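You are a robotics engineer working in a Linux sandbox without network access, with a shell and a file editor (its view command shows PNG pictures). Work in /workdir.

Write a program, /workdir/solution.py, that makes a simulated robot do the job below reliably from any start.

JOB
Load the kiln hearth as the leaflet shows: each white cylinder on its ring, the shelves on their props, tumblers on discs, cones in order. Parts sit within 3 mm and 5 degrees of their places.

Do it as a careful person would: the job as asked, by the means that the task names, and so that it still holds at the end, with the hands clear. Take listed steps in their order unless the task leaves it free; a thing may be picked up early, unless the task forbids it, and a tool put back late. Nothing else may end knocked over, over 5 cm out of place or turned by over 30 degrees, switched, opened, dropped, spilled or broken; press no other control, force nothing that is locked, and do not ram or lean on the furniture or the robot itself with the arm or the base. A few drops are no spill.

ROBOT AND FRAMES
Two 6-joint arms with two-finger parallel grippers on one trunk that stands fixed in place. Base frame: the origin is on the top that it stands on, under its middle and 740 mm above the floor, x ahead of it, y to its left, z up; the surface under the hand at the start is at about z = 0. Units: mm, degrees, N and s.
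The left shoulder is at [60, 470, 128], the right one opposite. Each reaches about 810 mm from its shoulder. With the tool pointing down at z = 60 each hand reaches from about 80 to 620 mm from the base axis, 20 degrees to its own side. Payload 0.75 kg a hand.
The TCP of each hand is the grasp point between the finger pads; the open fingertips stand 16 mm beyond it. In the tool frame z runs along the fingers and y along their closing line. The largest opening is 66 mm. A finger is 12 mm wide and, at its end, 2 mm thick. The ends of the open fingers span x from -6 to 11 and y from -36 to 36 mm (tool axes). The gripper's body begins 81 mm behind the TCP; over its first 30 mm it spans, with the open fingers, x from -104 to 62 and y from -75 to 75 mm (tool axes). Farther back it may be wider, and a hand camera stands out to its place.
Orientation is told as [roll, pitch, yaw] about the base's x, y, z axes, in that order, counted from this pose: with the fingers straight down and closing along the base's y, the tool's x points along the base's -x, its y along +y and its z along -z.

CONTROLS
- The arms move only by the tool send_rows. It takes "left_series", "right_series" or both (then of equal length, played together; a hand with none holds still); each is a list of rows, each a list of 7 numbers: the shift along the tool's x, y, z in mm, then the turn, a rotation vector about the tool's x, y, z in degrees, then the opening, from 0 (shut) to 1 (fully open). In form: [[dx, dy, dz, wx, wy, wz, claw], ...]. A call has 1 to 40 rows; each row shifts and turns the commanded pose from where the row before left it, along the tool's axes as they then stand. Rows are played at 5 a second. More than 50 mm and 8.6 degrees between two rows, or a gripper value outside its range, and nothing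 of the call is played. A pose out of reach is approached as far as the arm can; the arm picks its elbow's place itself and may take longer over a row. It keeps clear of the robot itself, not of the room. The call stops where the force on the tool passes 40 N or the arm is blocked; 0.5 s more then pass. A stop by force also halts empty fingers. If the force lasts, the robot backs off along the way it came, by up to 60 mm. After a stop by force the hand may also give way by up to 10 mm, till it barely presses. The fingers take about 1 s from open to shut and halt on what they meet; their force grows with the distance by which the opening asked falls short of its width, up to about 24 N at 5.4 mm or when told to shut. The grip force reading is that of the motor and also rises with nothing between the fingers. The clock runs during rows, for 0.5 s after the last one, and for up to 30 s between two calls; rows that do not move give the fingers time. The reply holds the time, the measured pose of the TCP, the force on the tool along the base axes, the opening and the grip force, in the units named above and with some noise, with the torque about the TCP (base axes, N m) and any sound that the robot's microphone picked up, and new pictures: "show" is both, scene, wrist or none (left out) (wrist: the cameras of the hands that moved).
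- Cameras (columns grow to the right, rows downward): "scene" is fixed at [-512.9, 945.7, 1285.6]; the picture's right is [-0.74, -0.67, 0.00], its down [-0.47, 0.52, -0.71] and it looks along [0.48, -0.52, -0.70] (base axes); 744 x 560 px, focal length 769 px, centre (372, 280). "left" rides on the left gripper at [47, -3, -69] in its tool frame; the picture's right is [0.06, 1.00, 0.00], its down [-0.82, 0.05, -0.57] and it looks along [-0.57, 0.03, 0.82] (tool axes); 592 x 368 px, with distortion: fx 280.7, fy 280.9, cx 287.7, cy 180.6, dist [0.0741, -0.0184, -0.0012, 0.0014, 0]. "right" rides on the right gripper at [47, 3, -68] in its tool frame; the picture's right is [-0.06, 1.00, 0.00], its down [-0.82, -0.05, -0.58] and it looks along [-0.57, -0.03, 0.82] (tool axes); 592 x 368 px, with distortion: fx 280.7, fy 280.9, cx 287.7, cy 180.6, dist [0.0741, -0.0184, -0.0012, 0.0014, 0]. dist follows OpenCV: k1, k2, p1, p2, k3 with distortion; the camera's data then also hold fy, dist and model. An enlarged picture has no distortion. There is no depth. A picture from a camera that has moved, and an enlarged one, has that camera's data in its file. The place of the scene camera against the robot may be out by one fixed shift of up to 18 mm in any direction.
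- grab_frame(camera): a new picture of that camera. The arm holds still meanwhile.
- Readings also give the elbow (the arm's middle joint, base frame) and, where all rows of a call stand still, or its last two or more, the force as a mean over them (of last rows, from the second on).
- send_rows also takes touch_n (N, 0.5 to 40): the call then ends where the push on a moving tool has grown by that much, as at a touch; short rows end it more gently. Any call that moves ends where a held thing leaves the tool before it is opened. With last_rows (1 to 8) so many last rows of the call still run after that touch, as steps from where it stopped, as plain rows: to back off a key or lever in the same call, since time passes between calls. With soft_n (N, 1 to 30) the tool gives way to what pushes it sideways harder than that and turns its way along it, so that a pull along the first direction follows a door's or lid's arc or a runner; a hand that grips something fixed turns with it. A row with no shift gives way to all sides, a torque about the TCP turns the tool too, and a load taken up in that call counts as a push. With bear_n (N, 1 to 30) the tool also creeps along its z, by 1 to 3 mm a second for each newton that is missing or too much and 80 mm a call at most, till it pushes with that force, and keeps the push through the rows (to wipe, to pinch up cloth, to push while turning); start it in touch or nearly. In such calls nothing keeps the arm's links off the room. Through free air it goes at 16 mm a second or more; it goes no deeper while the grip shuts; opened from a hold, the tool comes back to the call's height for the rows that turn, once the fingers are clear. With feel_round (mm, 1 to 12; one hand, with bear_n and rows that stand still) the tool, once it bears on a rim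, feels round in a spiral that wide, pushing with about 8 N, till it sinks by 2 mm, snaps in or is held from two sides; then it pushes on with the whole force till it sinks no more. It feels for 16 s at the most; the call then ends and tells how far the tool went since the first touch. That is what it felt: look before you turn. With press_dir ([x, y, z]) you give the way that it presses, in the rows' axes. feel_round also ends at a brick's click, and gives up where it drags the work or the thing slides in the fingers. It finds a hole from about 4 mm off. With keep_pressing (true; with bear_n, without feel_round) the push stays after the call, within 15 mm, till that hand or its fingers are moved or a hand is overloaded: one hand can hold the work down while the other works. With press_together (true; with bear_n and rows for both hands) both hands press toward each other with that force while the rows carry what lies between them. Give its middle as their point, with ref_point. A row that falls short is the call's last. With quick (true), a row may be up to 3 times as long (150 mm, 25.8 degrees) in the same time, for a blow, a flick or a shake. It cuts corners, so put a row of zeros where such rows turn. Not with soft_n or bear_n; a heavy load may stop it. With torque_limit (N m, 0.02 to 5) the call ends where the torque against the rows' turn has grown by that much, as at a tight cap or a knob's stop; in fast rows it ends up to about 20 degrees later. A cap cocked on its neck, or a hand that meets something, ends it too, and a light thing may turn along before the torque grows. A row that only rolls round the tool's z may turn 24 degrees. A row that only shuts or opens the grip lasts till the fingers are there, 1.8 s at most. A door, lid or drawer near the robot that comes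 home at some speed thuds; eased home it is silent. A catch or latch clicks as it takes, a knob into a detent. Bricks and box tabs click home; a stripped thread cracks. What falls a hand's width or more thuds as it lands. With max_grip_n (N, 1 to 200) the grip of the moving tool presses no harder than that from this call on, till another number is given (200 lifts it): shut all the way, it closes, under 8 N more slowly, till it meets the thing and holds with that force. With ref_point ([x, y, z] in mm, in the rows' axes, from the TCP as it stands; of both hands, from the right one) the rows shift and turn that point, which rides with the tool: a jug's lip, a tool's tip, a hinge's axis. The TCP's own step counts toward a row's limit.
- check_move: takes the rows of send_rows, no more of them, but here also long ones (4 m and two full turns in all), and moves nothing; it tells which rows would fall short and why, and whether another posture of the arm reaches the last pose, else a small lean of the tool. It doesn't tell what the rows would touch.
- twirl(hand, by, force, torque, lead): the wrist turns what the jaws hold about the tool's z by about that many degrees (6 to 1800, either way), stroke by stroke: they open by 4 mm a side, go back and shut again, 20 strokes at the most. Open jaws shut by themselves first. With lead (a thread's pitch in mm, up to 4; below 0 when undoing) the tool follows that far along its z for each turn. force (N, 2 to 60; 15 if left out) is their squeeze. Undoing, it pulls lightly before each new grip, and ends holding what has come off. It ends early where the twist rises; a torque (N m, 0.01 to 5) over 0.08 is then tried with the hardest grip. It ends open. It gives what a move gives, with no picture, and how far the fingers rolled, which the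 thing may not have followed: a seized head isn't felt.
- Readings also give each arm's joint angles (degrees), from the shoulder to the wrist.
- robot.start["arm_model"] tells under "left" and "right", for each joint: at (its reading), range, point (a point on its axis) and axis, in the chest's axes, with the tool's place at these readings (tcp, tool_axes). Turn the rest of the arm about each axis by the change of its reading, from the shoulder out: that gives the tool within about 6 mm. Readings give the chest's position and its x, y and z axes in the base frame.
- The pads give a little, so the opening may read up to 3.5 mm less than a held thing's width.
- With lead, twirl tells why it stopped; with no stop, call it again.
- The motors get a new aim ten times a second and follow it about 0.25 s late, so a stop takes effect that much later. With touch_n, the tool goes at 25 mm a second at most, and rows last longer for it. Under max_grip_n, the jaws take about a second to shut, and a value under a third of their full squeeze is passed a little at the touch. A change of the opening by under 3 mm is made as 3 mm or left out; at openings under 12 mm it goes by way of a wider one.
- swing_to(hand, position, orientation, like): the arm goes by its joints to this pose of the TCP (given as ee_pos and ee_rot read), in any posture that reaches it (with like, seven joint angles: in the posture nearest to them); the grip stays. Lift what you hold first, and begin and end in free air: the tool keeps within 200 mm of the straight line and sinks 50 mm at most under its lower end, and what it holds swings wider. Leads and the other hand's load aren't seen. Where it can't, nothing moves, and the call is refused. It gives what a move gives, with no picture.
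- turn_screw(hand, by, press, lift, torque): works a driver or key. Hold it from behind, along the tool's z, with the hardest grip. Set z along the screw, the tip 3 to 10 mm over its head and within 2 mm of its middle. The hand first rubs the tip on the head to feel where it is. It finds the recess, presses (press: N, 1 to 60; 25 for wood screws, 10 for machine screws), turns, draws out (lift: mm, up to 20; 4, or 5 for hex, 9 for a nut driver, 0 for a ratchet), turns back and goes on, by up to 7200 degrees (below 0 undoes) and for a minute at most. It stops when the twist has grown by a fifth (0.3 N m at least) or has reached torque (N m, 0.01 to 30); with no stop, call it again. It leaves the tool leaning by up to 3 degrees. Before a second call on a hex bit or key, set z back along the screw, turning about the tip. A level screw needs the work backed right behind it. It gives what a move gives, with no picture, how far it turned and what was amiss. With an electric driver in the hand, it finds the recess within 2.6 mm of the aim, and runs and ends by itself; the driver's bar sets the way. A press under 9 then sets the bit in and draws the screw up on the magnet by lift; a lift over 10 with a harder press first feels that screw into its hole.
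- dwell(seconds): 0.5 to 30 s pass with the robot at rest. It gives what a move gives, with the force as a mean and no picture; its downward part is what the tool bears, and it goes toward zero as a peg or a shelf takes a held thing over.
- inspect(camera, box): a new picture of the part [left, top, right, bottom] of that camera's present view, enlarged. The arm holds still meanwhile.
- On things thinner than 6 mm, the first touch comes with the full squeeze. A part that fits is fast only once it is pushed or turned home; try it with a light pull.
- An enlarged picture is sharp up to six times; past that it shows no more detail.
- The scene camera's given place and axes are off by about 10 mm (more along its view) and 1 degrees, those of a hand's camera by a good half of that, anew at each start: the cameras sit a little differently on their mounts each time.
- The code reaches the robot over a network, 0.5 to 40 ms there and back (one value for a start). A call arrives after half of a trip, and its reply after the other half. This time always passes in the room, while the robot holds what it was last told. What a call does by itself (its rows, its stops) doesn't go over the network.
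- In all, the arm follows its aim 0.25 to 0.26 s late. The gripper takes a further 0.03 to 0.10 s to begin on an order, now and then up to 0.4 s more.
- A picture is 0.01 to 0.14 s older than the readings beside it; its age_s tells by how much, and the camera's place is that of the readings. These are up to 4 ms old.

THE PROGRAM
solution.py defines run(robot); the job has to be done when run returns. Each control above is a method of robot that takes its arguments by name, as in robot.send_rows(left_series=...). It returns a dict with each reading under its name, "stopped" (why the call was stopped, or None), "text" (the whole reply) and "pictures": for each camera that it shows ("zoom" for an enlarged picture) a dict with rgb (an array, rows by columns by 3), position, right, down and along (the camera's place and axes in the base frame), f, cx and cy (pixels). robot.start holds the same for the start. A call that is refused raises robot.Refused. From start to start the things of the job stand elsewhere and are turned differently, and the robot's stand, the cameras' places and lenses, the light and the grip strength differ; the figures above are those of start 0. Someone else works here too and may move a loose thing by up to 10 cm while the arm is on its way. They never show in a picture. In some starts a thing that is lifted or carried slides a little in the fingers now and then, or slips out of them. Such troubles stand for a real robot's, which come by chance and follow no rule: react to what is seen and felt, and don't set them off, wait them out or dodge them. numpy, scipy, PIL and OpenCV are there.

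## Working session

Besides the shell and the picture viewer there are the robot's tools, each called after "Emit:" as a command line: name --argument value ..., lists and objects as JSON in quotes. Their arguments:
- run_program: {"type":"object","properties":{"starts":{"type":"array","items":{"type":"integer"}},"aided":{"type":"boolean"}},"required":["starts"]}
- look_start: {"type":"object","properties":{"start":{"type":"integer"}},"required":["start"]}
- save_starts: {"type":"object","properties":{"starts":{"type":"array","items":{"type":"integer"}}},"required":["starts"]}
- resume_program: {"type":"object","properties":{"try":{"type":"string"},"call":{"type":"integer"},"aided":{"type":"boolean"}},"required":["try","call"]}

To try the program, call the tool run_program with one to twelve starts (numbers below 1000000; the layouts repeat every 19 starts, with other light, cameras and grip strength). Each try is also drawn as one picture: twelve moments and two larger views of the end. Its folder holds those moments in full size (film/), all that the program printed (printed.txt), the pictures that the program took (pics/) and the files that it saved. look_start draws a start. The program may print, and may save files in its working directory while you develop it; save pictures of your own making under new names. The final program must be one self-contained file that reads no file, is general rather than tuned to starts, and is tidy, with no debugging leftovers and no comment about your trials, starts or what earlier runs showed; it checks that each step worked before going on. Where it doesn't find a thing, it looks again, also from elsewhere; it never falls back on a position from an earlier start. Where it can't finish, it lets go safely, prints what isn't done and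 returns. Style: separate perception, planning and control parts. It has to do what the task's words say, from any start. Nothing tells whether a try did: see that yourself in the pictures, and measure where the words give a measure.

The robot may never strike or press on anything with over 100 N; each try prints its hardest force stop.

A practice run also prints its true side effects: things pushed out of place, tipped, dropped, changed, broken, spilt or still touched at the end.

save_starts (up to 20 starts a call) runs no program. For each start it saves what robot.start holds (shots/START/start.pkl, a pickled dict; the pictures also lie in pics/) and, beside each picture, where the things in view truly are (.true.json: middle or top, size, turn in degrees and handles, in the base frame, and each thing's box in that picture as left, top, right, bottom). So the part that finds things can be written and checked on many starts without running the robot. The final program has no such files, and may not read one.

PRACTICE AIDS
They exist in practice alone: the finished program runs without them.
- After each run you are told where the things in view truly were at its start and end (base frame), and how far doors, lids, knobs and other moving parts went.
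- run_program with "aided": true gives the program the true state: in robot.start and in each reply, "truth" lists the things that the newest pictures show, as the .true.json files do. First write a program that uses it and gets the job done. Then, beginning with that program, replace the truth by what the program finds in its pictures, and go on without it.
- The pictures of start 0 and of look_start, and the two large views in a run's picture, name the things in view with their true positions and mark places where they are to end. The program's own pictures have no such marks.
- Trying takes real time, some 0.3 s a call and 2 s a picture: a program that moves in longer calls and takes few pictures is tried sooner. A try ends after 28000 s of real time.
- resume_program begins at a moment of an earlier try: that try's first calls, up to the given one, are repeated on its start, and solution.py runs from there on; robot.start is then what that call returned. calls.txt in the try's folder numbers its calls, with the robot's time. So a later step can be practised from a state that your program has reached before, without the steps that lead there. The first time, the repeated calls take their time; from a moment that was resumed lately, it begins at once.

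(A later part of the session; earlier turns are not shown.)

```bash
cd /workdir; cat src/d2_finder.py src/d3_tracking.py
```

```text
# ======================================================================================================
# Perception: finding the fixtures and the parts
# ======================================================================================================

WORKTOP = (np.array([340.0, 0.0]), 390.0, 760.0)   # the middle and the half sizes of the area to search
GRID = 3.0
SEARCH_ORDER = [[SHELF, DISC, GREEN, BLUE, YELLOW, PINK, PURPLE, TILE], [WIDE, MEDIUM, NARROW, PROP], [PLAQUE]]


def balance_colours(views):
    """Take the commonest colour on the table, in the views of one camera, as its neutral grey."""
    grid = level_grid(*WORKTOP, 12)
    tints = np.vstack([view.tints(grid[view.sees(grid)]) + view.neutral for view in views])
    tints = tints[np.isfinite(tints[:, 0])]
    neutral = np.median(tints, 0)
    for width in (0.15, 0.08, 0.05, 0.05):
        neutral = np.average(tints, 0, np.exp(-(np.linalg.norm(tints - neutral, axis=1) / width) ** 4) + 1e-9)
    for view in views:
        view.neutral = neutral
    return neutral


def likeness(tints, kind):
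    """How well colours match a kind's, whose saturation may vary with the light, from 0 to 1."""
    miss, spread = tints - kind.tint, 0.08 + kind.mottle
    paler = miss @ unit(kind.tint)
    square = (dot(miss, miss) - paler ** 2) / spread ** 2 + (paler / (spread + 0.25 * np.linalg.norm(kind.tint))) ** 2
    return np.nan_to_num(np.exp(-0.5 * square), nan=0.7 if np.linalg.norm(kind.tint) < 0.4 else 0.1)


def colour_match(views, thing, others):
    """How well the pictures show the part's colour where it is supposed to be."""
    solid = thing.shape.solids[-1]
    points = transform(thing.pose, solid.centre + 0.7 * (solid.surface[::3] - solid.centre))
    tints = [view.tints(points[view.sees(points, others)]) for view in views]
    return likeness(np.vstack(tints), thing.kind).mean() if sum(map(len, tints)) else 0.0


def showing(views, body, others=(), most=8):
    """The views that show the body best."""
    points = transform(body.pose, body.shape.thinned(24).samples[:, :3])
    near = [view for view in views if view.contains(points).any()]
    worth = np.array([view.sees(points, others).mean() * (view.focal / np.linalg.norm(view.eye - body.position)) ** 0.5
                      for view in near])
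    return [near[index] for index in np.argsort(-worth)[:most] if worth[index] > 0]


class Scan:
    """A shape's turns, tried at a patch of places in some views, and the evidence for each."""

    def __init__(self, shape, poses, places, step, views, coverage=1.0):
        middle = places.mean(0)
        self.shape, self.step, self.views, self.weights = shape, step, views, (coverage + 0.7) ** -0.8
        self.poses, self.offsets = shifted(poses, middle), places - middle
        self.ratings = np.zeros((len(poses), len(places)))


def run_scans(views, scans):
    for view in views:
        for scan in scans:
            if view in scan.views:
                scan.ratings += scan.weights * rate_poses(view, scan.shape, scan.poses, scan.offsets, scan.step)
        for cell in [cell for cell in view.charts if cell == "powers" or cell < 4]:
            del view.charts[cell]


def patches(places, size):
    """The places' indices, grouped by their level and by squares of the size."""
    keys = np.floor(places / [size, size, 1]) @ [1, 1e3, 1e6]
    return [np.flatnonzero(keys == key) for key in np.unique(keys)]


def best_poses(scans, count, apart):
    """The best rated poses of the scans that lie apart from each other."""
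    if not scans:
        return []
    poses = np.concatenate([shifted(scan.poses[scan.ratings.argmax(0)], scan.offsets) for scan in scans])
    ratings = np.concatenate([scan.ratings.max(0) for scan in scans])
    return [poses[column] for _, column in best_ratings(ratings[None], poses[:, :3, 3], count, apart)]


def find_fixtures(views, wanted, hearth):
    """The level poses of large things, each given as its shape and the middle of the area where it may be."""
    poses = np.array([flat_pose(0, 0, 0, yaw) for yaw in np.arange(-12, 13, 3)])
    scans = []
    for shape, middle in wanted:
        grid, thin = level_grid(middle, 140, 220, 8.0), shape.thinned(180)
        near = showing(views, Body(shape, flat_pose(*middle)), most=24)
        scans.append([Scan(thin, poses, grid[patch], 8.0, near) for patch in patches(grid, 150)])
    run_scans(views, sum(scans, []))
    found = []
    for (shape, _), own in zip(wanted, scans):
        trials = [Body(shape, pose) for pose in best_poses(own, 4, 14)]
        fits = [register(showing(views, body, most=20), [body], body.position, (15, 15, 1, 0.2, 0.2, 3), 9, [hearth],
                         play=0.7) for body in trials]
        fit, body = max(zip(fits, trials), key=lambda pair: pair[0].merit)
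        pose = fit.shift @ body.pose
        found.append((Body(shape, flat_pose(*pose[:2, 3], 0, yaw_of(pose))), fit))
    return found


def resting_places(grid, supports):
    """The points of a level grid, raised to the top of what lies there; both levels near an edge."""
    places, covered = [], np.zeros(len(grid), bool)
    tops = [(transform(body.pose, solid.corners)[:, 2].max(), body, solid) for body in supports
            for solid in body.shape.solids if np.ptp(solid.corners, axis=0)[:2].min() > 28]
    for top, body, solid in sorted(tops, key=lambda entry: -entry[0]):
        inside = transform(inverse(body.pose), grid)
        inside[:, 2] = solid.centre[2]
        planes = solid.planes[np.abs(solid.planes[:, 2]) < 0.5]
        depth = (inside @ planes[:, :3].T + planes[:, 3]).max(1)
        places.append(grid[~covered & (depth < 5)] + Z * round(top))
        covered |= depth < -5
    return np.vstack([*places, grid[~covered]])


def busy(views, places):
    """Which places have edges near them in most views, unlike the bare table."""
    votes, seen = np.zeros(len(places)), np.zeros(len(places))
    for view in views:
        inside = np.flatnonzero(view.contains(places))
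        if len(inside):
            pixels, depth = view.project(places[inside])
            edged = ((view.tensor[::2, ::2, 0] + view.tensor[::2, ::2, 2] * 1.0) * TENSOR_UNIT > FAINT_EDGE ** 2)
            free = cv2.distanceTransform((~edged).astype(np.uint8), cv2.DIST_L2, 3)
            columns, rows = (pixels / 2).astype(int).T
            votes[inside] += 2 * free[rows, columns] * depth / view.focal < 30
            seen[inside] += 1
    return votes > 0.6 * seen


def rest_scans(views, kind, down, places, sights):
    """Scans for a kind lying with one direction down, at those places where its colour shows."""
    rest = kind.resting(down, 0, 0, 0, 0)
    extent = np.ptp(transform(rest, kind.shape.corners), axis=0)
    step = 2 * GRID if np.sort(extent)[1] > 40 else GRID
    stride = min(20, np.degrees(3 * step / extent[:2].max()))
    poses = np.array([kind.resting(down, 0, 0, 0, yaw) for yaw in kind.yaws(down, stride)])
    keep = np.all(np.round(places[:, :2] / GRID) % round(step / GRID) == 0, axis=1)
    places, sights = places[keep], sights[:, keep]
    if kind is SHELF and down is kind.rests[0]:
        racked = places[:, 2] == BOARD_TOP
        places, sights = places[racked] + Z * (SLAT_TOP - BOARD_TOP), sights[:, racked]
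    votes, seen = np.zeros(len(places)), np.zeros(len(places))
    for view, sight in zip(views, sights):
        inside = np.flatnonzero(sight)
        inside = inside[view.contains(places[inside] + rest[:3, 3])]
        votes[inside] += likeness(view.tints(places[inside] + rest[:3, 3]), kind) > 0.2
        seen[inside] += 1
    likely = votes > 0.3 * seen
    places, sights, thin = places[likely], sights[:, likely], kind.shape.thinned(100)
    scans = []
    for patch in patches(places, 100):
        if kind is SHELF:
            near = showing(views, Body(thin, shifted(rest, places[patch].mean(0))))
            scans.append(Scan(thin, poses, places[patch], step, near))
            continue
        shares = sights[:, patch].mean(1)
        chosen = [index for index in np.argsort(-shares) if shares[index] > 0.15]
        chosen = chosen[:np.searchsorted(np.cumsum(shares[chosen]), 4.5) + 1]
        scans.append(Scan(thin, poses, places[patch], step, [views[index] for index in chosen],
                          sights[chosen][:, patch].sum(0)))
    return scans


@dataclass
class Candidate:
    part: Part
    fit: Fit
    colour: float

    @property
    def credible(self):
        return self.fit.support > 0.45 and self.colour > 0.35 and self.fit.evidence > 25

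    @property
    def plain(self):
        return self.credible and self.fit.support > 0.66


def examine(views, thing, others, reach=6.0, play=0.6):
    """Fit a part to the views: as it would lie on a level, or leaning if that fits clearly better."""
    views = showing(views, thing, others)

    def fit_from(start, sink, lean):
        return register(views, [thing], thing.position, (8, 8, sink, lean, lean, 12), reach, others, start, play)

    fit = fit_from(np.eye(4), 1.5, 0.8)
    if fit.support > 0.17 and thing.kind is not SHELF:
        leaning = fit_from(fit.shift, 5, 10)
        if leaning.merit > fit.merit + 0.05 * fit.evidence:
            level = motion(twist_between(np.eye(4), leaning.shift, thing.position) * [1, 1, 0, 0, 0, 1], thing.position)
            fit = max(fit, fit_from(level, 1.5, 0.8), key=lambda f: f.merit)
            fit = leaning if leaning.merit > fit.merit + 0.05 * fit.evidence else fit
    found = part(thing.kind, fit.shift @ thing.pose)
    return Candidate(found, fit, colour_match(views, found, others) if views else 0.0)


def overlap(a, b, depth=4.0):
    """Whether two bodies reach into each other, or a part has sunk into a fixture."""
    if not isinstance(b, Part):
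        return b.distance(a.position[None])[0] < -2 or b.distance(a.corners).min() < -8
    if np.linalg.norm(a.position - b.position) > a.shape.bounds[1] + b.shape.bounds[1] + 20:
        return False
    inner = [np.vstack([transform(body.pose, s.centre + (s.surface - s.centre) * share)
                        for s in body.shape.solids for share in (1.0, 0.5, 0.0)]) for body in (a, b)]
    thin = min(np.ptp(s.corners, axis=0).min() for body in (a, b) for s in body.shape.solids)
    return min(a.distance(inner[1]).min(), b.distance(inner[0]).min()) < -min(depth, 0.4 * thin)


def ranked_candidates(views, kind, scans, count, others):
    """Examine a kind's best rated poses till so many are plainly there or the tries are used up."""
    candidates = []
    for pose in best_poses(scans, 25 * count, 12):
        plain = [candidate.part for candidate in candidates if candidate.plain]
        if len(plain) >= count or len(candidates) >= 2 * count + 3:
            break
        if not any(overlap(part(kind, pose), body, 9.0) for body in plain):
            candidates.append(examine(views, part(kind, pose), [*others, *plain]))
    return candidates


def best_explanation(views, candidates, missing, others):
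    """The credible candidates that explain the most without reaching into each other."""
    chosen = []
    for candidate in sorted(candidates, key=lambda c: -c.fit.merit * c.colour):
        kind, known = candidate.part.kind, [*others, *(c.part for c in chosen)]
        if candidate.fit.support > 0.3 and sum(c.part.kind is kind for c in chosen) < missing[kind]:
            if not any(overlap(candidate.part, body) for body in known):
                if not candidate.plain:
                    candidate = examine(views, candidate.part, known, 3.0)
                if candidate.credible:
                    chosen.append(candidate)
    return chosen


def find_parts(views, missing, grid, supports, others):
    """Look over a grid of places for the missing parts (a count for each kind), among the other bodies.

    What is plainly seen in its usual way of lying is accepted first, which narrows the search for the rest.
    """
    places = resting_places(grid, supports)
    places = places[np.min([body.distance(places + 4 * Z) for body in others if body not in supports], axis=0) > 0]
    places = places[busy(views, places + 10 * Z)]
    tall = [body for body in others if body.shape is LEAFLET]
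    sights = np.array([view.open_to(places + 20 * Z, tall) for view in views])
    found, doubtful, lacking = [], [], dict(missing)
    for rank, group in itertools.product(range(max(len(kind.rests) for kind in missing)), SEARCH_ORDER):
        kinds = [kind for kind in group if lacking.get(kind) and rank < len(kind.rests)]
        if kinds:
            known = [*others, *(candidate.part for candidate in found)]
            free = np.all([c.part.distance(places + 4 * Z) > 3 for c in found] + [places[:, 2] >= 0], axis=0)
            scans = {kind: rest_scans(views, kind, kind.rests[rank], places[free], sights[:, free]) for kind in kinds}
            run_scans(views, sum(scans.values(), []))
            fresh = [c for kind in kinds for c in ranked_candidates(views, kind, scans[kind], lacking[kind], known)]
            chosen = best_explanation(views, doubtful + fresh, lacking, known)
            doubtful = [candidate for candidate in chosen if not candidate.plain]
            for candidate in chosen:
                if candidate.plain:
                    found.append(candidate)
                    lacking[candidate.part.kind] -= 1
    return found + doubtful


def find_clutter(views, known, table):
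    """Bodies for whatever else lies on the table: the space that is coloured, not grey, in every view of it."""
    step, levels = 10.0, (12, 28, 44, 60, 76)
    grid = level_grid(*WORKTOP, step)
    grid = grid[table.distance(grid - 20 * Z) < -9]
    points = np.vstack([grid + Z * level for level in levels])
    points = points[np.min([body.distance(points) for body in known], axis=0) > 10]
    votes, seen = np.zeros(len(points)), np.zeros(len(points))
    for view in views:
        explained = np.zeros(view.size[::-1], np.uint8)
        for corners in (transform(body.pose, solid.corners) for body in known for solid in body.shape.solids):
            pixels, depth = view.project(corners)
            if depth.min() > 10:
                cv2.fillConvexPoly(explained, cv2.convexHull(pixels.astype(np.int32)), 1)
        inside = np.flatnonzero(view.open_to(points, ()))
        pixels = view.project(points[inside])[0]
        on_table = table.distance(view.on_level(pixels, -20)) < 0
        coloured = np.linalg.norm(np.nan_to_num(view.tints(points[inside])), axis=1) > 0.3
        counts = ~explained[tuple(pixels.astype(int).T[::-1])].astype(bool) & (on_table | ~coloured)
        votes[inside] += coloured & counts
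        seen[inside] += counts
    points = points[(votes >= 2) & (votes > 0.85 * seen)]
    if len(points) < 2:
        return []
    groups = fcluster(linkage(points), 1.7 * step, "distance")
    cell = block((-step, -step, -16), (step, step, 12)).corners
    return [Body(solids_shape(Solid((points[groups == group, None] + cell).reshape(-1, 3))), np.eye(4))
            for group in np.unique(groups) if (groups == group).sum() >= 12]


# ======================================================================================================
# Perception: what is known of the table, and keeping it up to date
# ======================================================================================================

UNSURVEYED = Body(solids_shape(block((-100, -900, 0), (900, 900, 110)), block((500, -350, 0), (900, 350, 330)),
                               block((660, -900, 0), (900, 900, 1200)), block((-600, 582, 0), (900, 900, 1200)),
                               block((-600, -900, 0), (900, -582, 1200))), np.eye(4))


def nearest_symmetry(kind, pose, other):
    """Of the poses that look the same as the first, the one that is turned least from the other."""
    poses = pose @ kind.symmetries
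    best = poses[np.einsum("kij,ij->k", poses[:, :3, :3], other[:3, :3]).argmax()]
    return best if kind.turns else best @ flat_pose(0, 0, 0, yaw_of(inverse(best) @ other))


def seated(thing):
    """A resting part's pose, rid of the slight tilt and the slight gap to a level that only measuring gave it."""
    pose, axis = thing.pose, thing.pose[:3, 2] * np.sign(thing.pose[2, 2])
    if angle_between(axis, Z) < 2.2:
        pose = motion(np.concatenate([np.zeros(3), np.degrees(cross(axis, Z))]), thing.position) @ pose
    gap = min(LEVELS[thing.kind] - transform(pose, thing.shape.corners)[:, 2].min(), key=abs)
    return shifted(pose, gap * Z) if abs(gap) < 4 else pose


def misplacement(thing, target):
    """How far a part is from a pose: in mm and in degrees."""
    twist = twist_between(nearest_symmetry(thing.kind, target, thing.pose), thing.pose)
    return np.linalg.norm(twist[:3]), np.linalg.norm(twist[3:])


class World:
    """The fixtures, the parts whose places are known, and which of those are loaded."""

    def __init__(self):
        self.hearth = self.table = None
        self.boards, self.fixtures, self.clutter = [], [UNSURVEYED], []
        self.parts, self.loaded = [], {}

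    def bodies(self, *without):
        things = [*STAND, *self.fixtures, *self.clutter, *self.boards, self.hearth, *self.parts]
        return [body for body in things if body is not None and body not in without]

    @property
    def load(self):
        return [self.hearth, *self.loaded.values()]

    @property
    def loose(self):
        return [thing for thing in self.parts if thing not in self.loaded.values()]

    @property
    def supports(self):
        return [*self.boards, *(body for body in self.load if body.shape in (HEARTH, SHELF.shape))]

    @property
    def missing(self):
        counts = {kind: count - sum(thing.kind is kind for thing in self.parts) for kind, count in COUNTS.items()}
        return {kind: count for kind, count in counts.items() if count}

    def target(self, slot):
        """The pose for a slot's part; a cone follows its socket."""
        if slot.depth and slot.bases:
            base = slot.bases[0]
            return self.loaded[base].pose @ inverse(base.pose) @ slot.pose
        return self.hearth.pose @ slot.pose

    def trim_clutter(self, margin):
        """Take in the clutter's outlines, which are drawn generously."""
        for body in self.clutter:
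            solid = body.shape.solids[0]
            shares = np.maximum(1 - 2 * margin / np.ptp(solid.corners, axis=0), 0.3)
            body.shape = solids_shape(Solid(solid.centre + shares * (solid.corners - solid.centre)))

    def unload(self, thing):
        self.loaded = {slot: other for slot, other in self.loaded.items() if other is not thing}

    def forget(self, thing):
        self.unload(thing)
        self.parts.remove(thing)


def tool_spread(tool, spread):
    """The covariance of a twist whose standard deviations are given along a tool's axes."""
    axes = np.kron(np.eye(2), tool[:3, :3])
    return axes @ np.diag(np.square(spread)) @ axes.T


def fit_held(views, thing, tool, others):
    """Fit a part in the fingers: as it lay before, unless it has clearly slid or swung about their closing line."""
    pivot = transform(tool, PADS)

    def fit_from(slide, swing, spread, reach):
        start = motion(np.concatenate([tool[:3, :3] @ slide, tool[:3, 1] * swing]), pivot)
        fit = register(views, [Body(thing.shape, start @ thing.pose)], pivot, tool_spread(tool, spread), reach, others)
        fit.shift = fit.shift @ start
        return fit

    loose, slides = (3, 0.7, 3, 1.5, 6, 3), [np.zeros(3), 8 * Z, 16 * Z, 8 * X, -8 * X]
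    steady = fit_from(slides[0], 0, (0.03,) * 6, 0.0)
    moved = max((fit_from(slides[0], 0, loose, reach) for reach in (1.5, 4.0)), key=lambda fit: fit.merit)
    for swings in ((0,), (12, -12), (25, -25), (45, -45), (70, -70)):
        if max(steady.support, moved.support) < 0.55:
            moved = max(moved, *(fit_from(slide, swing, loose, 6.0) for slide in slides for swing in swings),
                        key=lambda fit: fit.merit)
    log(f"   held steady {steady.support:.2f}/{steady.evidence:.0f} moved {moved.support:.2f}/{moved.evidence:.0f}", twist_between(np.eye(4), inverse(tool) @ moved.shift @ tool, 9 * Z), "TAKEN" if moved.merit > steady.merit + 3 + 0.12 * steady.expected else "")  # dev
    return moved if moved.merit > steady.merit + 3 + 0.12 * steady.expected else steady


def fit_resting(views, thing, others, reach):
    """Fit a part at rest: as it is thought to lie, unless it clearly fits better farther off or leaning."""
    def fit_with(reach, sink, lean):
        return register(views, [thing], thing.position, (5, 5, sink, lean, lean, 8), reach, others, play=0.25)

    lean = 0.15 if abs(thing.pose[2, 2]) > 0.9999 else 1.0
    best = fit_with(1.5, 1.0, lean)
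    for fit, margin in ((fit_with(4.0, 1.0, lean), 0.02), (fit_with(reach, 1.0, lean), 0.05), (fit_with(reach, 3, 6), 0.14)):
        if fit.merit > best.merit + margin * best.expected:
            best = fit
    return best


def still_there(views, thing, others):
    """Whether the views leave it likely that a part is at its place; the first view, if clear, refines the place."""
    fits = [register([view], [thing], thing.position, (4, 4, 1.5, 1, 1, 4), 7.0, others, play=0.5) for view in views]
    log(f"     near {thing.kind.name}", *[f"{f.support:.2f}/{f.expected:.0f} {twist_between(thing.pose, f.shift @ thing.pose)[:3]}" for f in fits])  # dev
    if fits[0].support > 0.66 and fits[0].evidence > 50:
        thing.pose = seated(part(thing.kind, fits[0].shift @ thing.pose))
    telling = [fit for fit in fits if fit.expected > 30]
    return not telling or max(fit.support for fit in telling) > 0.35


def out_of_place(views, world, slot):
    """Whether the views show that a loaded part is gone or beyond the tolerance."""
    thing = world.loaded[slot]
    others = world.bodies(thing)
    fit = fit_resting(showing(views, thing, others), thing, others, 6.0)
    distance, angle = misplacement(part(thing.kind, seated(part(thing.kind, fit.shift @ thing.pose))), world.target(slot))
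    log(f"  check {slot.name} {distance:.1f} mm {angle:.1f} deg sup {fit.support:.2f}/{fit.expected:.0f}")  # dev
    return fit.expected > 40 and (fit.support < 0.3 or distance > TOLERANCE[0] or angle > TOLERANCE[1])
```

```bash
cd /workdir; cat src/e1_routes.py src/e2_grasps.py
```

```text
# ======================================================================================================
# Planning: clearances, routes and viewpoints
# ======================================================================================================

def clearance(shape, poses, obstacles, limit=40.0):
    """For each pose of the shape, its least distance to the obstacles, up to the limit."""
    least = np.full(len(poses), float(limit))
    for solid in shape.solids:
        centres = transform_each(poses, solid.centre[None])[:, 0]
        for body in obstacles:
            frame = inverse(body.pose)
            for other in body.shape.solids:
                near = other.distance(transform(frame, centres)) - solid.radius < least
                if near.any():
                    points = transform_each(frame @ poses[near], solid.surface)
                    least[near] = np.minimum(least[near], other.distance(points).min(1))
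    return least


def arm_clearance(model, joints, opening, obstacles, load=None, limit=40.0):
    """For rows of joint angles, the least distance to the obstacles of the arm and of its load (a body in its tool)."""
    frames = model.frames(joints)
    moving = arm_bodies(frames, opening)
    if load is not None:
        moving.append(Body(load.shape, frames[:, 6] @ load.pose))
    upper_arm, rest = moving[0], moving[1:]
    gaps = [clearance(upper_arm.shape, upper_arm.pose, [body for body in obstacles if body not in STAND], limit)]
    return np.min(gaps + [clearance(body.shape, body.pose, obstacles, limit) for body in rest], axis=0)


def paced(side, path, stride):
    """A path of joint angles cut into rows of about the stride (mm), shorter ones at its start and end."""
    fine = np.vstack([np.linspace(a, b, int(np.abs(b - a).max() / 2) + 2) for a, b in zip(path, path[1:])])
    tools = link_frames(side, fine)[:, 6]
    shift = np.linalg.norm(np.diff(tools[:, :3, 3], axis=0), axis=1)
    swing = np.linalg.norm(np.diff(tools[:, :3, :3], axis=0), axis=(1, 2)) * np.degrees(0.5 ** 0.5)
    done = np.concatenate([[0], np.cumsum(np.maximum(shift, 5.5 * swing) + 1e-6)])
    count = int(done[-1] / stride + min(2.0, done[-1] / 6)) + 1
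    strides = np.minimum(np.minimum(np.arange(1, count + 1) / 2.5, np.arange(count, 0, -1) / 3), 1)
    marks = np.cumsum(strides) / strides.sum() * done[-1]
    return np.column_stack([np.interp(marks, done, column) for column in fine.T])


def raised(joints, angle):
    """The posture with the arm swung up at its shoulder and the tool pointing much as before."""
    change = angle * np.array([0, -1, 0, 0, np.cos(np.radians(joints[3])), 0])
    return np.clip(joints + change, np.minimum(USABLE_JOINTS[0], joints), np.maximum(USABLE_JOINTS[1], joints))


def upright(joints):
    """The posture with the elbow over the shoulder and the hand held high, free to swing round."""
    return np.array([joints[0], -10, 75, 0, 110, joints[5]])


def plan_route(model, start, goal, opening, obstacles, load=None, margin=28.0):
    """Joint angles that lead to the goal, as low as keeps the margin; None if there is no such route."""
    angles = sorted(itertools.product((0, 7, 15, 26, 40), repeat=2), key=lambda pair: sum(pair) + max(pair))
    routes = [np.array([start, raised(start, up), raised(goal, down), goal]) for up, down in angles]
    routes += [np.array([start, raised(start, up), upright(start), upright(goal), raised(goal, down), goal])
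               for up, down in angles[:9]]
    for wanted in (margin, 0.5 * margin):
        for corners in routes:
            path = np.vstack([start, paced(model.side, corners, 22.0)])
            gaps = arm_clearance(model, path, opening, obstacles, load, wanted + 1)
            gone = np.concatenate([[0], np.cumsum(np.linalg.norm(np.diff(model.tool(path)[:, :3, 3], axis=0), axis=1))])
            needed = np.minimum(np.minimum(gaps[0] + 0.08 * gone, gaps[-1] + 0.08 * (gone[-1] - gone)) - 2, wanted)
            if np.all(gaps >= needed):
                return corners[1:]
    return None


def travel(start, goals):
    """How long the way from one posture to others is, in degrees of the large joints."""
    return np.linalg.norm((goals - start) * [1, 1, 0.8, 0.5, 0.5, 0.35], axis=-1)


def viewpoints(model, target, distances, slants):
    """The postures in which the hand's camera is aimed at the target; slants count from the vertical."""
    cameras = []
    for slant, bearing, spin in itertools.product(slants, range(0, 360, 30), range(0, 360, 30)):
        rotation = turn(Z * bearing) @ turn(Y * (180 + slant)) @ turn(Z * spin)
        cameras += [make_pose(rotation, target - distance * rotation[:, 2]) for distance in distances]
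    joints = model.joints(np.array(cameras) @ inverse(model.mount))
    return joints[(joint_room(joints) > 6) & (np.abs(joints[:, 3]) < 80)]


def parking_posture(model, obstacles, eye, middle):
    """The folded posture that hides the least of the worktop, and above all of its middle, from an eye."""
    watched = [(level_grid(middle, 130, 170, 25) + height * Z, 4) for height in (40, 200)] + [(level_grid(*WORKTOP, 40), 1)]
    costs = 3 * np.maximum(40 - arm_clearance(model, PARKS, WIDEST, obstacles), 0) + np.arange(len(PARKS))
    for index, posture in enumerate(PARKS):
        bodies = arm_bodies(model.frames(posture), WIDEST)
        for points, weight in watched:
            costs[index] += 100 * weight * np.any([body.hides(points, eye, 5.0) for body in bodies], axis=0).mean()
    return PARKS[costs.argmin()]


def calibration_postures(model, target, start, obstacles, count, random):
    """Postures that together tell the most about the arm's errors, in an order that keeps the way short."""
    joints = viewpoints(model, target, (270, 340, 430, 540), (8, 25, 40, 55))
    joints = joints[random.permutation(len(joints))[:500]]
    joints = joints[arm_clearance(model, joints, WIDEST, obstacles) >= 40]
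    cameras = model.camera(joints)
    weights = 300 / np.linalg.norm(cameras[:, :3, 3] - target, axis=1)[:, None, None] / np.repeat([0.3, 0.12], 3)
    effects = []
    for errors in model.errors + 0.01 * np.diag(ArmModel.SPREAD):
        change = ArmModel(model.side, model.given_mount, errors).camera(joints) @ np.linalg.inv(cameras)
        shifts = transform_each(change, target[None])[:, 0] - target
        effects.append(100 * np.hstack([shifts, turn_vector(change[:, :3, :3])]))
    effects = np.stack(effects, 1) * weights
    gains, known, chosen = effects @ np.swapaxes(effects, 1, 2), np.eye(len(ArmModel.SPREAD)), []
    for _ in range(min(count, len(joints))):
        best = np.linalg.slogdet(known + gains)[1].argmax()
        known, gains[best] = known + gains[best], 0
        chosen.append(joints[best])
    ordered = [start]
    while chosen:
        ordered.append(chosen.pop(travel(ordered[-1], np.array(chosen)).argmin()))
    return ordered[1:]


# ======================================================================================================
# Planning: grasps, and the room that they need
# ======================================================================================================

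class Relief:
    """A map of heights that tells quickly how much room there is for a hand coming from above."""

    CELL, ORIGIN, SIZE = 1.5, np.array([-150.0, -960.0]), np.array([700, 1280])
    MARGINS = np.array([0, 1.5, 3, 6, 12])
    UPWARD = 0.4   # a gap above a surface counts as 1 / UPWARD times as wide as one beside it

    def __init__(self, bodies):
        self.heights = np.zeros(self.SIZE, np.float32)
        for body in bodies:
            for solid in body.shape.solids:
                self.draw(solid, body.pose)
        kernels = [cv2.getStructuringElement(cv2.MORPH_ELLIPSE, (2 * round(margin / self.CELL) + 1,) * 2)
                   for margin in self.MARGINS]
        self.layers = np.array([cv2.dilate(self.heights, kernel).ravel() + np.float32(self.UPWARD * margin)
                                for kernel, margin in zip(kernels, self.MARGINS)])

    def cells(self, points):
        return np.clip(((points[..., :2] - self.ORIGIN) / self.CELL + 0.5).astype(np.int32), 0, self.SIZE - 1)

    def draw(self, solid, pose):
        cells = self.cells(transform(pose, solid.corners))
        (x0, y0), (x1, y1) = cells.min(0), cells.max(0) + 1
        xs, ys = (np.arange(a, b, dtype=np.float32) * self.CELL + origin
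                  for a, b, origin in zip((x0, y0), (x1, y1), self.ORIGIN))
        top, bottom = np.full((2, len(xs), len(ys)), [[[2000]], [[-2000]]], np.float32)
        for nx, ny, nz, offset in solid.planes @ inverse(pose):
            level = -(nx * xs[:, None] + ny * ys + offset - 0.3 * np.hypot(nx, ny)) / (nz if abs(nz) > 1e-4 else 1e-4)
            top, bottom = (np.minimum(top, level), bottom) if nz > -1e-4 else (top, np.maximum(bottom, level))
        patch = self.heights[x0:x1, y0:y1]
        patch[...] = np.maximum(patch, np.where(top >= bottom, top, 0))

    def height(self, points):
        return self.heights[tuple(np.moveaxis(self.cells(points), -1, 0))]

    def room(self, poses, points):
        """For each pose, the margin that the points (one set, or one for each pose) keep from the relief."""
        rooms = np.zeros(len(poses))
        for first in range(0, len(poses), 400):
            rows = slice(first, first + 400)
            placed = transform_each(poses[rows], points if points.ndim == 2 else points[rows])
            cells = self.cells(placed) @ [self.SIZE[1], 1]
            gaps = np.array([(placed[..., 2] - layer[cells]).min(1) for layer in self.layers])
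            shares = np.clip(gaps[:-1] / np.maximum(gaps[:-1] - gaps[1:], 1e-6), 0, 1)
            rooms[rows] = np.diff(self.MARGINS) @ shares
        return rooms

    def free_spots(self, table, radius, near, count):
        """Level spots on the table or on its boards, well spread: roomy ones that are not far from some points."""
        steps = cv2.morphologyEx(self.heights, cv2.MORPH_GRADIENT, np.ones((3, 3), np.uint8)) > 1.0
        level, low = (cv2.distanceTransform((~mask).astype(np.uint8), cv2.DIST_L2, 5) * self.CELL
                      for mask in (steps, self.heights > SLAT_TOP + 1))
        spots = level_grid((340, 0), 260, 640, 10.0)
        cells = tuple(self.cells(spots).T)
        spots[:, 2] = self.heights[cells]
        rooms = np.where((level[cells] > radius + 6) & (low[cells] > radius + 14), np.minimum(low[cells], 90), 0)
        rooms[table.distance(spots * [1, 1, 0] - 15 * Z) > -14] = 0
        rooms[np.min([np.linalg.norm(spots - shoulder(side), axis=1) for side in SIDES.values()], axis=0) > 600] = 0
        rooms /= 1 + np.linalg.norm(spots[:, None] - near, axis=2).mean(1) / 500
        return spots[[column for _, column in best_ratings(rooms[None], spots, count, 60)]]


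def spread_points(shape, spacings, growths):
    """Points on a shape's solids, each solid with its own spacing and grown by its own margin."""
    points = []
    for solid, spacing, growth in zip(shape.solids, spacings, growths):
        _, first = np.unique(np.floor(solid.surface / spacing), axis=0, return_index=True)
        own = np.vstack([solid.corners, solid.surface[first]])
        points.append(own + growth * unit(own - solid.centre))
    return np.vstack(points)


FINGER_POINTS = spread_points(FINGER, (5, 10, 20), (0, 1, 3))
PALM_POINTS = spread_points(PALM, (20, 16, 20, 40), (7, 5, 7, 7))
LINK_POINTS = {index: spread_points(LINKS[index], (60, 60), (12, 12)) for index in (2, 3, 4)}
FINGER_GAP = 5.0       # between each finger and the part on the way down to it
HOVER = 55.0           # how far above a grasp or a place the hand stops to look
STEEPEST = 58.0        # the tool's largest angle from pointing down
TIGHTEST = 1.0         # the least room between the hand and other things
RELAY_COST = 5.0
SKEWS = (0, 7, -7, 14, -14)


def hand_points(openings):
    fingers = FINGER_POINTS + np.asarray(openings)[:, None, None] / 2 * Y
    palms = np.broadcast_to(PALM_POINTS, (len(fingers), *PALM_POINTS.shape))
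    return np.concatenate([fingers, fingers * [1, -1, 1], palms], axis=1)


@dataclass
class Grasps:
    """Poses of the tool in a part's frame, with the width held, the spot touched and a cost for each."""
    tools: np.ndarray
    widths: np.ndarray
    contacts: np.ndarray
    costs: np.ndarray

    def __getitem__(self, index):
        return Grasps(self.tools[index], self.widths[index], self.contacts[index], self.costs[index])

    @property
    def openings(self):
        return np.minimum(self.widths + 2 * FINGER_GAP, WIDEST)

    def skewed(self, angle):
        """The same grasps with the tool leaning along its closing line; the part rights itself between the pads."""
        lifts = np.maximum(self.openings / 2 * np.sin(np.radians(abs(angle))) - 2.5, 0)
        tools = shifted(self.tools, -lifts[:, None] * self.tools[:, :3, 2]) @ motion(np.array([0, 0, 0, angle, 0, 0]), PADS)
        return Grasps(tools, self.widths, self.contacts, self.costs)


def grasp_fan(contact, closing, width, cost=0.0, depth=7.0, floor=None):
    """Grasps that close along one line, coming from all round it; the fingertips stay above a floor, if given."""
    for angle in range(0, 360, 10):
        approach = turn(closing * angle) @ -Z
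        rotation = np.column_stack([cross(closing, approach), closing, approach])
        tool = make_pose(rotation, contact - rotation @ [1.5, 0, FINGERTIP - depth])
        if floor is not None and approach[2] < 0:
            tool[2, 3] += max(0.0, floor - transform(tool, FINGER.solids[0].corners)[:, 2].min())
        if floor is None or approach[2] < -0.5:
            yield tool, width, contact, cost


def cone_fans():
    """Across a face and the opposite edge; or, to lift it from lying, across the face that it lies on."""
    def radius(z):
        return np.interp(z, (-30, 30), CONE_RADII)

    fans = [grasp_fan(np.array([radius(z) / 4, 0, z]), side * X, 1.5 * radius(z), cost)
            for z, cost in ((6.0, 0.0), (16.0, 1.0)) for side in (1, -1)]
    lying = YELLOW.resting(YELLOW.rests[1], 0, 0, 0, 0)
    for side in (1, -1):
        contact = transform(lying, np.array([-radius(-8) / 2, 0, -8.0]))
        for tool, *_ in grasp_fan(contact, side * Y, 0, depth=1.0, floor=0.6):
            fans.append([(inverse(lying) @ tool, 3 ** 0.5 * radius(-12), np.array([0, 0, -8.0]), 12.0)])
    return fans


def grasps_of(kind):
    width, length, height = np.ptp(kind.shape.corners, axis=0)
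    if kind is DISC:
        fans = [grasp_fan(-1.5 * Z, Y, width, depth=3.0, floor=-2.4)]
    elif kind is SHELF:
        fans = [grasp_fan(0 * Z, X, width, depth=8.0, floor=-9.0)]
    elif kind is PLAQUE:
        fans = [grasp_fan(y * Y, side * X, width, abs(y) / 12, depth=5.0) for y in (0, 15, -15) for side in (1, -1)]
        fans += [grasp_fan(Z, side * X, width, 0.2, depth=3.0, floor=-4.0) for side in (1, -1)]
    elif kind is PROP:
        fans = [grasp_fan(z * Z, axis, size, cost + extra) for z, cost in ((24, 0.0), (30, 0.8), (12, 0.5), (0, 1.0))
                for axis, size, extra in ((Y, length, 0.0), (X, width, 0.5))]
    elif kind is TILE:
        fans = [grasp_fan(z * Z, axis, size, cost + extra) for z, cost in ((2, 0.0), (8, 0.7), (-12, 1.5))
                for axis, size, extra in ((X, 7.0, 0.0), (Y, length, 2.0))]
    elif kind.turns == 3:
        fans = cone_fans()
    else:
        fans = [grasp_fan(z * Z, Y, width, cost)
                for z, cost in ((height / 2 - 13, 0.0), (height / 2 - 7, 0.8), (0, 0.8), (13 - height / 2, 1.5))]
    grasps = Grasps(*(np.array(column, float) for column in zip(*itertools.chain(*fans))))
    backs = hand_points(grasps.widths)[:, hand_points([0])[0, :, 2] < -45]
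    return grasps[Body(kind.shape, np.eye(4)).distance(transform_each(grasps.tools, backs)).min(1) > 3]


GRASPS = {kind: grasps_of(kind) for kind in KINDS}


def leeway(joints):
    """The joints' room; that of a nearly straight elbow counts for less, as it yields little reach."""
    return np.fmin(joint_room(joints), 0.4 * (joints[:, 2] - USABLE_JOINTS[0, 2]))


def station_costs(model, kind, poses, grasps, relief, start=None):
    """The cost of each grasp (columns) on the part at each pose (rows), and its best tool pose among the symmetries."""
    turned = poses[:, None] @ kind.symmetries
    approaches = turned[..., 2, :3] @ grasps.tools[:, :3, 2].T
    slopes = np.degrees(np.arcsin(np.clip(np.abs(turned[..., 2, :3] @ grasps.tools[:, :3, 1].T), 0, 1)))
    station, symmetry, grasp = np.nonzero((approaches < -np.cos(np.radians(STEEPEST))) & (slopes < 32))
    tools = turned[station, symmetry] @ grasps.tools[grasp]
    joints = model.rough_joints(tools)
    reach = np.minimum(leeway(joints), leeway(model.rough_joints(shifted(tools, HOVER * Z))))
    station, symmetry, grasp, tools, joints, reach = (a[reach > 1.5] for a in (station, symmetry, grasp, tools, joints, reach))
    levers = np.einsum("kij,kj->ki", turned[station, symmetry, :3, :3], grasps.contacts[grasp] - kind.mass_centre)
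    costs = ((angle_between(tools[:, :3, 2], -Z) / 32) ** 2 + (slopes[station, symmetry, grasp] / 12) ** 2
             + (angle_between(tools[:, :3, :3] @ model.mount[:3, 2], -Z) / 62) ** 4 + (7 / reach) ** 2
             + dot(levers[:, :2], levers[:, :2]) / 16 ** 2 + (np.minimum(levers[:, 2], 0) / 10) ** 2)
    if start is not None:
        costs += travel(start, joints) / 250
    rooms = np.zeros(len(costs))
    for opening in np.unique(grasps.openings[grasp]):
        same = grasps.openings[grasp] == opening
        rooms[same] = relief.room(tools[same], hand_points([opening])[0])
    roomy = rooms > TIGHTEST
    frames = model.frames(joints[roomy])
    for index, points in LINK_POINTS.items():
        rooms[roomy] = np.minimum(rooms[roomy], relief.room(frames[:, index], points))
    costs += np.where(rooms > TIGHTEST, (5.5 / np.maximum(rooms, TIGHTEST)) ** 2, np.inf)
    least = np.full((len(poses), len(grasps.costs)), np.inf)
    best = np.zeros((*least.shape, 4, 4))
    order = np.argsort(-costs)
    least[station[order], grasp[order]], best[station[order], grasp[order]] = costs[order], tools[order]
    return least, best
```

```bash
cd /workdir; cat src/e3_transfers.py src/f1_arm.py src/g1_cell.py
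```

```text
# ======================================================================================================
# Planning: the transfers that take a part to its place
# ======================================================================================================

@dataclass
class Transfer:
    """One hand takes a part with one grasp and sets it down at a goal; the cost includes what must follow."""
    thing: Part
    arm: object
    grasp: Grasps
    tool: np.ndarray
    skew: float
    goal: np.ndarray
    final: bool
    cost: float


def way_out(tool):
    """The direction nearest to up in which open fingers slide off a part."""
    return unit(Z - tool[:3, 1] * tool[2, 1])


def lookout(model, tool, opening, obstacles):
    """A pose back from a grasp, from which the hand's camera sees the part and the way down to it is free."""
    hover = shifted(tool, HOVER * way_out(tool))
    for distance, share in itertools.product((110, 80, 140, 55), (0, 0.35, 0.7, 1)):
        pose = shifted(tool, distance * unit((1 - share) * way_out(tool) - share * tool[:3, 2]))
        _, row, depth = transform(inverse(pose @ model.mount), transform(tool, 20 * Z))
        joints = model.joints(straight_line(pose, hover, 15.0))
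        if abs(row) < 0.5 * depth and joint_room(joints).min() > 1:
            gaps = arm_clearance(model, joints, opening, obstacles, limit=16)
            if gaps.min() >= gaps[-1] - 1:
                return pose
    return hover


def relay_poses(kind, relief, table, near, downs):
    """Poses in which a part can be set down on free spots."""
    poses = []
    for down in downs:
        rest = kind.resting(down, 0, 0, 0, 0)
        radius = np.linalg.norm(transform(rest, kind.shape.corners)[:, :2], axis=1).max()
        poses += [kind.resting(down, *spot, yaw) for spot in relief.free_spots(table, radius, near, 16 // len(downs))
                  for yaw in kind.yaws(down, 30)]
    return np.array(poses).reshape(-1, 4, 4)


def pick_costs(arm, thing, relief):
    """For each grasp on a part: its cost, the tool's pose and its skew, which is tried if nothing else is easy."""
    grasps, options = GRASPS[thing.kind], []
    for skew in SKEWS:
        costs, tools = station_costs(arm.model, thing.kind, thing.pose[None], grasps.skewed(skew), relief, arm.joints)
        options.append((costs[0] + 0.9 * abs(skew), tools[0], np.full(len(grasps.costs), skew)))
        if options[0][0].min() < 15 or thing.kind in (DISC, SHELF):
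            break
    columns = [np.array(column) for column in zip(*options)]
    return [column[columns[0].argmin(0), np.arange(len(grasps.costs))] for column in columns]


def plan_placing(arm, thing, width, goals, relief):
    """The best of the goals for a part as it lies in the fingers, turned as suits the hand.

    Also returns from how high the part has to be let go, if the fingertips would touch down before it.
    """
    grip = inverse(thing.pose) @ arm.tool
    grasp = Grasps(grip[None], np.array([width]), transform(grip, PADS)[None], np.zeros(1))
    for drop in (0.0, 1.5, 3.0, 4.5):
        costs, tools = station_costs(arm.model, thing.kind, shifted(goals, drop * Z), grasp, relief, arm.joints)
        if costs.min(initial=np.inf) < np.inf:
            return shifted(tools[costs.argmin(), 0] @ inverse(grip), -drop * Z), drop
    raise Trouble(f"the {thing.kind.name} can't be set down as it is held")


class Planner:
    """Chooses the next transfer, and shuns those that have failed."""

    def __init__(self, world, arms):
        self.world, self.arms = world, arms
        self.failures = []

    def penalties(self, kind):
        """For each arm and grasp, a cost that grows with the failures of grasps like it."""
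        grasps = GRASPS[kind]
        costs = np.zeros((len(self.arms), len(grasps.costs)))
        for failed in (transfer for transfer in self.failures if transfer.thing.kind is kind):
            angles = angle_between(grasps.tools[:, :3, 2], failed.grasp.tools[:3, 2])
            alike = np.exp(-(angles / 15) ** 2) * (np.abs(grasps.widths - failed.grasp.widths) < 1)
            costs += np.outer([3.0 if arm is failed.arm else 1.0 for arm in self.arms], alike)
        return costs

    def transfer(self, thing, target, ignored=()):
        """The first transfer of the best way that brings a part to the target; with none, to any free spot.

        A way is one transfer, or leads over one or two free spots where the part is taken anew.
        """
        kind, grasps, relief = thing.kind, GRASPS[thing.kind], Relief(self.world.bodies(thing, *ignored))
        everything = np.ones((len(self.arms), len(grasps.costs)), bool)
        handling = grasps.costs + self.penalties(kind)

        def costs_at(poses, wanted):
            costs = np.full((len(poses), *wanted.shape), np.inf)
            for index, arm in enumerate(self.arms):
                costs[:, index, wanted[index]] = station_costs(arm.model, kind, poses, grasps[wanted[index]], relief)[0]
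            return costs

        def cheapest(totals, goals, final):
            goal, arm, grasp = np.unravel_index(totals.argmin(), totals.shape)
            return Transfer(thing, self.arms[arm], grasps[grasp], tools[arm, grasp], skews[arm, grasp],
                            goals[goal], final, totals.min())

        picks, tools, skews = (np.array(column) for column in zip(*(pick_costs(arm, thing, relief) for arm in self.arms)))
        picks, ends = picks + handling, [thing.pose] if target is None else [thing.pose, target]
        places = np.full(picks.shape, np.inf) if target is None else costs_at(target[None], everything)[0]
        best = cheapest((picks + places)[None], [target], True)
        least = picks.min() + (0 if target is None else (places + handling).min() + RELAY_COST)
        for downs in ([-Z], kind.rests[:2]):
            if least == np.inf or best.cost < least + (1.5 if len(downs) == 1 else 15):
                break
            relays = relay_poses(kind, relief, self.world.table, np.array(ends)[:, :3, 3], downs)
            if len(relays):
                wanted = (picks < picks.min() + 8) | (places < places.min() + 5) if len(downs) == 1 else everything
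                stations = costs_at(relays, wanted)
                onward = np.linalg.norm(relays[:, None, :3, 3] - np.array(ends)[:, :3, 3], axis=2).sum(1) / 500
                if target is not None:
                    last = (stations + places + handling).min((1, 2)) + RELAY_COST
                    arrivals = (stations + last[:, None, None]).min(0)
                    onward += np.minimum(last, (stations + arrivals + handling).min((1, 2)) + RELAY_COST)
                best = min(best, cheapest(picks + stations + onward[:, None, None], relays, False), key=lambda t: t.cost)
        return best

    def with_clearing(self, transfer, target, kept=()):
        """The transfer, or one that takes a neighbour out of its way if that is worth it."""
        thing = transfer.thing
        spots = np.array([thing.position] if target is None else [thing.position, target[:3, 3]])
        gaps = {other: other.distance(spots).min() - thing.shape.bounds[1]
                for other in self.world.loose if other is not thing and other not in kept}
        near = sorted((other for other in gaps if gaps[other] < 70), key=gaps.get)
        if transfer.cost < 12 or not near or self.transfer(thing, target, near).cost + 9 >= transfer.cost:
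            return transfer
        costs = {other: self.transfer(thing, target, [other]).cost for other in near[:4]}
        for other in sorted(costs, key=costs.get):
            clearing = self.transfer(other, None)
            if not kept:
                clearing = self.with_clearing(clearing, None, [thing])
            if clearing.cost < np.inf and (transfer.cost == np.inf or clearing.cost + costs[other] < transfer.cost):
                return clearing
        return transfer

    def topmost(self, thing):
        """The part itself or, if others lie over it, the one of them that has to go first."""
        lifted = [part(thing.kind, shifted(thing.pose, height * Z)) for height in (8, 25, 50)]
        over = [other for other in self.world.parts if other.position[2] > thing.position[2] + 2
                and any(overlap(body, other, 2.5) for body in lifted)]
        return self.topmost(max(over, key=lambda other: other.position[2])) if over else thing

    def options(self, slot):
        """Parts, each with the pose that it has to be taken to (None: out of the way), to get on with a slot."""
        place = part(slot.kind, self.world.target(slot))
        there = [thing for thing in self.world.loose if overlap(part(slot.kind, shifted(place.pose, 2 * Z)), thing, -3.0)]
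        if self.topmost(place) not in [place, *there]:
            return [(self.topmost(place), None)]
        strangers = [thing for thing in there if thing.kind is not slot.kind or len(there) > 1]
        things = strangers or there or [thing for thing in self.world.loose if thing.kind is slot.kind]
        return [(top, place.pose if top is thing and not strangers else None)
                for thing in things for top in [self.topmost(thing)]]

    def next_transfer(self, slot):
        """The transfer that brings a slot nearer to being loaded; None if there is none."""
        plans = [(self.transfer(thing, target), target) for thing, target in self.options(slot)]
        for transfer, target in sorted(plans, key=lambda plan: plan[0].cost + 10 * (plan[1] is None)):
            transfer = self.with_clearing(transfer, target)
            if transfer.cost < np.inf:
                return transfer
        return None


# ======================================================================================================
# Control: one arm
# ======================================================================================================

class Trouble(Exception):
    """A step did not go as planned."""


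class Lost(Trouble):
    """A part is not where it should be; it is likely near a spot."""

    def __init__(self, message, near):
        super().__init__(message)
        self.near = near


def read_tool(reply, hand):
    rotation = Rotation.from_euler("xyz", reply[f"{hand}_ee_rot"], degrees=True).as_matrix()
    return make_pose(rotation @ np.diag([-1.0, 1.0, -1.0]), reply[f"{hand}_ee_pos"])


def rows_between(start, end):
    """Shifts and turns, along the tool's axes and within a row's limits, that lead from one pose to another."""
    twist = twist_between(start, end)
    count = int(max(np.linalg.norm(twist[:3]) / 48, np.linalg.norm(twist[3:]) / 8.3)) + 1
    poses = [blend(start, end, i / count) for i in range(count + 1)]
    steps = [inverse(a) @ b for a, b in zip(poses, poses[1:])]
    return [[*step[:3, 3].tolist(), *turn_vector(step[:3, :3]).tolist()] for step in steps]


class Arm:
    """An arm's readings and motions.

    Each joint sags under its command and stops short of it by its friction. So the command leads by the sag
    and, while the joint is to turn, by the friction's band. Both are learnt from every free motion.
    """

    BAND = np.array([0.1, 0.9, 0.4, 0.07, 0.1, 0.1])
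    NEGLIGIBLE = np.array([0.05, 0.08, 0.12, 0.08, 0.08, 0.2])

    def __init__(self, robot, hand):
        self.robot, self.hand, self.side = robot, hand, SIDES[hand]
        self.command = read_tool(robot.start, hand)
        mount, drawn = inverse(self.command) @ camera_pose(robot.start["pictures"][hand]), CAMERA_PLACE * [1, self.side, 1]
        if np.linalg.norm(mount[:3, 3] - drawn) < 3:   # the difference is only the reading's error
            mount[:3, 3] = drawn
        self.model = ArmModel(self.side, mount)
        self.sag, self.band = np.array([0, -1.0, -0.35, 0, -0.1, 0]), self.BAND
        self.asked_opening, self.bias = WIDEST, np.zeros(6)
        self.note(robot.start)

    def note_camera(self, picture):
        """The camera's pose is the finer reading; the tool's readings are made to agree with it."""
        tool = camera_pose(picture) @ inverse(self.model.given_mount)
        self.joints, self.bias = solve_joints(self.side, tool), twist_between(read_tool(self.reply, self.hand), tool)

    def note(self, reply):
        tool = read_tool(reply, self.hand)
        self.joints = solve_joints(self.side, motion(self.bias, tool[:3, 3]) @ tool)
        self.opening = reply[f"{self.hand}_finger_gap"]
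        self.force = np.array(reply[f"{self.hand}_wrist_force"])
        self.reply = reply

    @property
    def tool(self):
        return self.model.tool(self.joints)

    @property
    def holding(self):
        return self.asked_opening == 0 and self.opening > 1.5

    def bodies(self):
        return arm_bodies(self.model.frames(self.joints), self.opening)

    def send(self, rows, **options):
        """Play rows; after a stop the command is where the tool stands."""
        for first in range(0, len(rows), 40):
            series = [[*row, self.asked_opening / WIDEST] for row in rows[first:first + 40]]
            reply = self.robot.send_rows(**{f"{self.hand}_series": series}, show="none", **options)
            self.note(reply)
            if reply["stopped"] or "short" in reply["text"]:
                self.command = read_tool(reply, self.hand)
                log("STOP", reply["text"])  # dev
                raise Trouble(f"the {self.hand} arm stopped: {reply['stopped'] or 'a row fell short'}")

    def play(self, waypoints, free=True):
        """Lead the joints through the waypoints, one for each row, and leave them at rest within their bands."""
        trail = np.vstack([[self.joints] * 3, waypoints])
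        ways = np.clip((trail[3:] - trail[:-3]) / self.NEGLIGIBLE, -1, 1) ** 3
        leads = np.vstack([ways, ways[-1], np.zeros(6)]) * self.band + self.sag
        rows = []
        for command in link_frames(self.side, np.vstack([waypoints, [waypoints[-1]] * 2]) + leads)[:, 6]:
            rows += rows_between(self.command, command)
            self.command = command
        self.send(rows)
        trace(self, trail, ways, free)  # dev
        if free:
            short, far = waypoints[-1] - self.joints, np.abs(trail[-1] - trail[0]).max() > 12
            self.sag = self.sag + (0.9 if far else 0.45) * np.abs(ways[-1]) * short
            self.band = np.clip(self.band + (not far) * 0.15 * ways[-1] * short, 0.5 * self.BAND, 1.6 * self.BAND)

    def follow(self, path, stride=40.0, free=True):
        """Go along a path of joint angles."""
        self.play(paced(self.side, np.vstack([self.joints, path]), stride), free)

    def glide(self, tool, stride=8.0, free=True):
        """Go in a straight line to a pose of the tool."""
        path = self.model.joints(straight_line(self.tool, tool))
        if np.isnan(path).any():
            raise Trouble(f"the {self.hand} arm can't reach that far")
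        self.follow(path[1:], stride, free)

    def back_off(self, shift):
        """Go by a shift, or by as much of it as can be reached."""
        path = self.model.joints(straight_line(self.tool, shifted(self.tool, shift)))[1:]
        path = path[np.cumsum(np.isnan(path[:, 0])) == 0]
        if len(path):
            self.follow(path, 10.0, free=False)

    def settle(self, tool, within=0.6):
        """Bring the tool, which is already near, precisely to a pose."""
        for _ in range(7):
            miss = twist_between(self.tool, tool)
            if np.linalg.norm(miss * [1, 1, 0.7, 0.8, 0.8, 0.8]) < within:
                break
            self.glide(tool, 5.0)
            within *= 1.12
        log(f"   settled after {_}", twist_between(tool, self.tool))  # dev

    def anchor(self):
        """Give the arm a command that is known exactly, where it stands."""
        position, orientation = (list(self.reply[f"{self.hand}_ee_{name}"]) for name in ("pos", "rot"))
        self.command = read_tool(self.reply, self.hand)
        self.note(self.robot.swing_to(hand=self.hand, position=position, orientation=orientation,
                                      like=list(self.reply[f"{self.hand}_joint angles"])))

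    def set_fingers(self, opening):
        """Open or shut the fingers while the arm holds still."""
        self.asked_opening = float(np.clip(opening, 0, WIDEST))
        self.send([[0.0] * 6] * 3)


# ======================================================================================================
# Control: both arms among the things on the table
# ======================================================================================================

class Cell:
    def __init__(self, robot):
        self.world = World()
        self.arms = [Arm(robot, hand) for hand in SIDES]
        self.cameras = {arm: WristCamera(robot, arm) for arm in self.arms}
        self.scene = SceneCamera(robot, self.arms)

    def obstacles(self, arm, *without):
        others = [body for other in self.arms if other is not arm for body in other.bodies()]
        return [GROUND, *self.world.bodies(*without), *others]

    def go(self, arm, goal, held=None):
        """Take an arm, and the part that it holds, round everything known to a posture."""
        load = held and Body(held.shape, inverse(arm.tool) @ held.pose)
        opening = max(arm.opening, arm.asked_opening)
        route = plan_route(arm.model, arm.joints, goal, opening, self.obstacles(arm, held), load)
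        if route is None:
            raise Trouble(f"the {arm.hand} arm has no free way")
        try:
            arm.follow(route, 28.0 if held else 42.0)
        finally:
            if held:
                held.pose = arm.tool @ load.pose

    def park(self, arm):
        """Fold an arm away, where it hides the least from the scene camera."""
        middle = WORKTOP[0] if self.world.hearth is None else self.world.hearth.position[:2]
        posture = parking_posture(arm.model, self.obstacles(arm), self.scene.pose[:3, 3], middle)
        if travel(arm.joints, posture) > 8:
            self.go(arm, posture)

    def make_way(self, arm):
        for other in self.arms:
            if other is not arm and travel(other.joints, PARKS).min() > 8:
                self.park(other)
```

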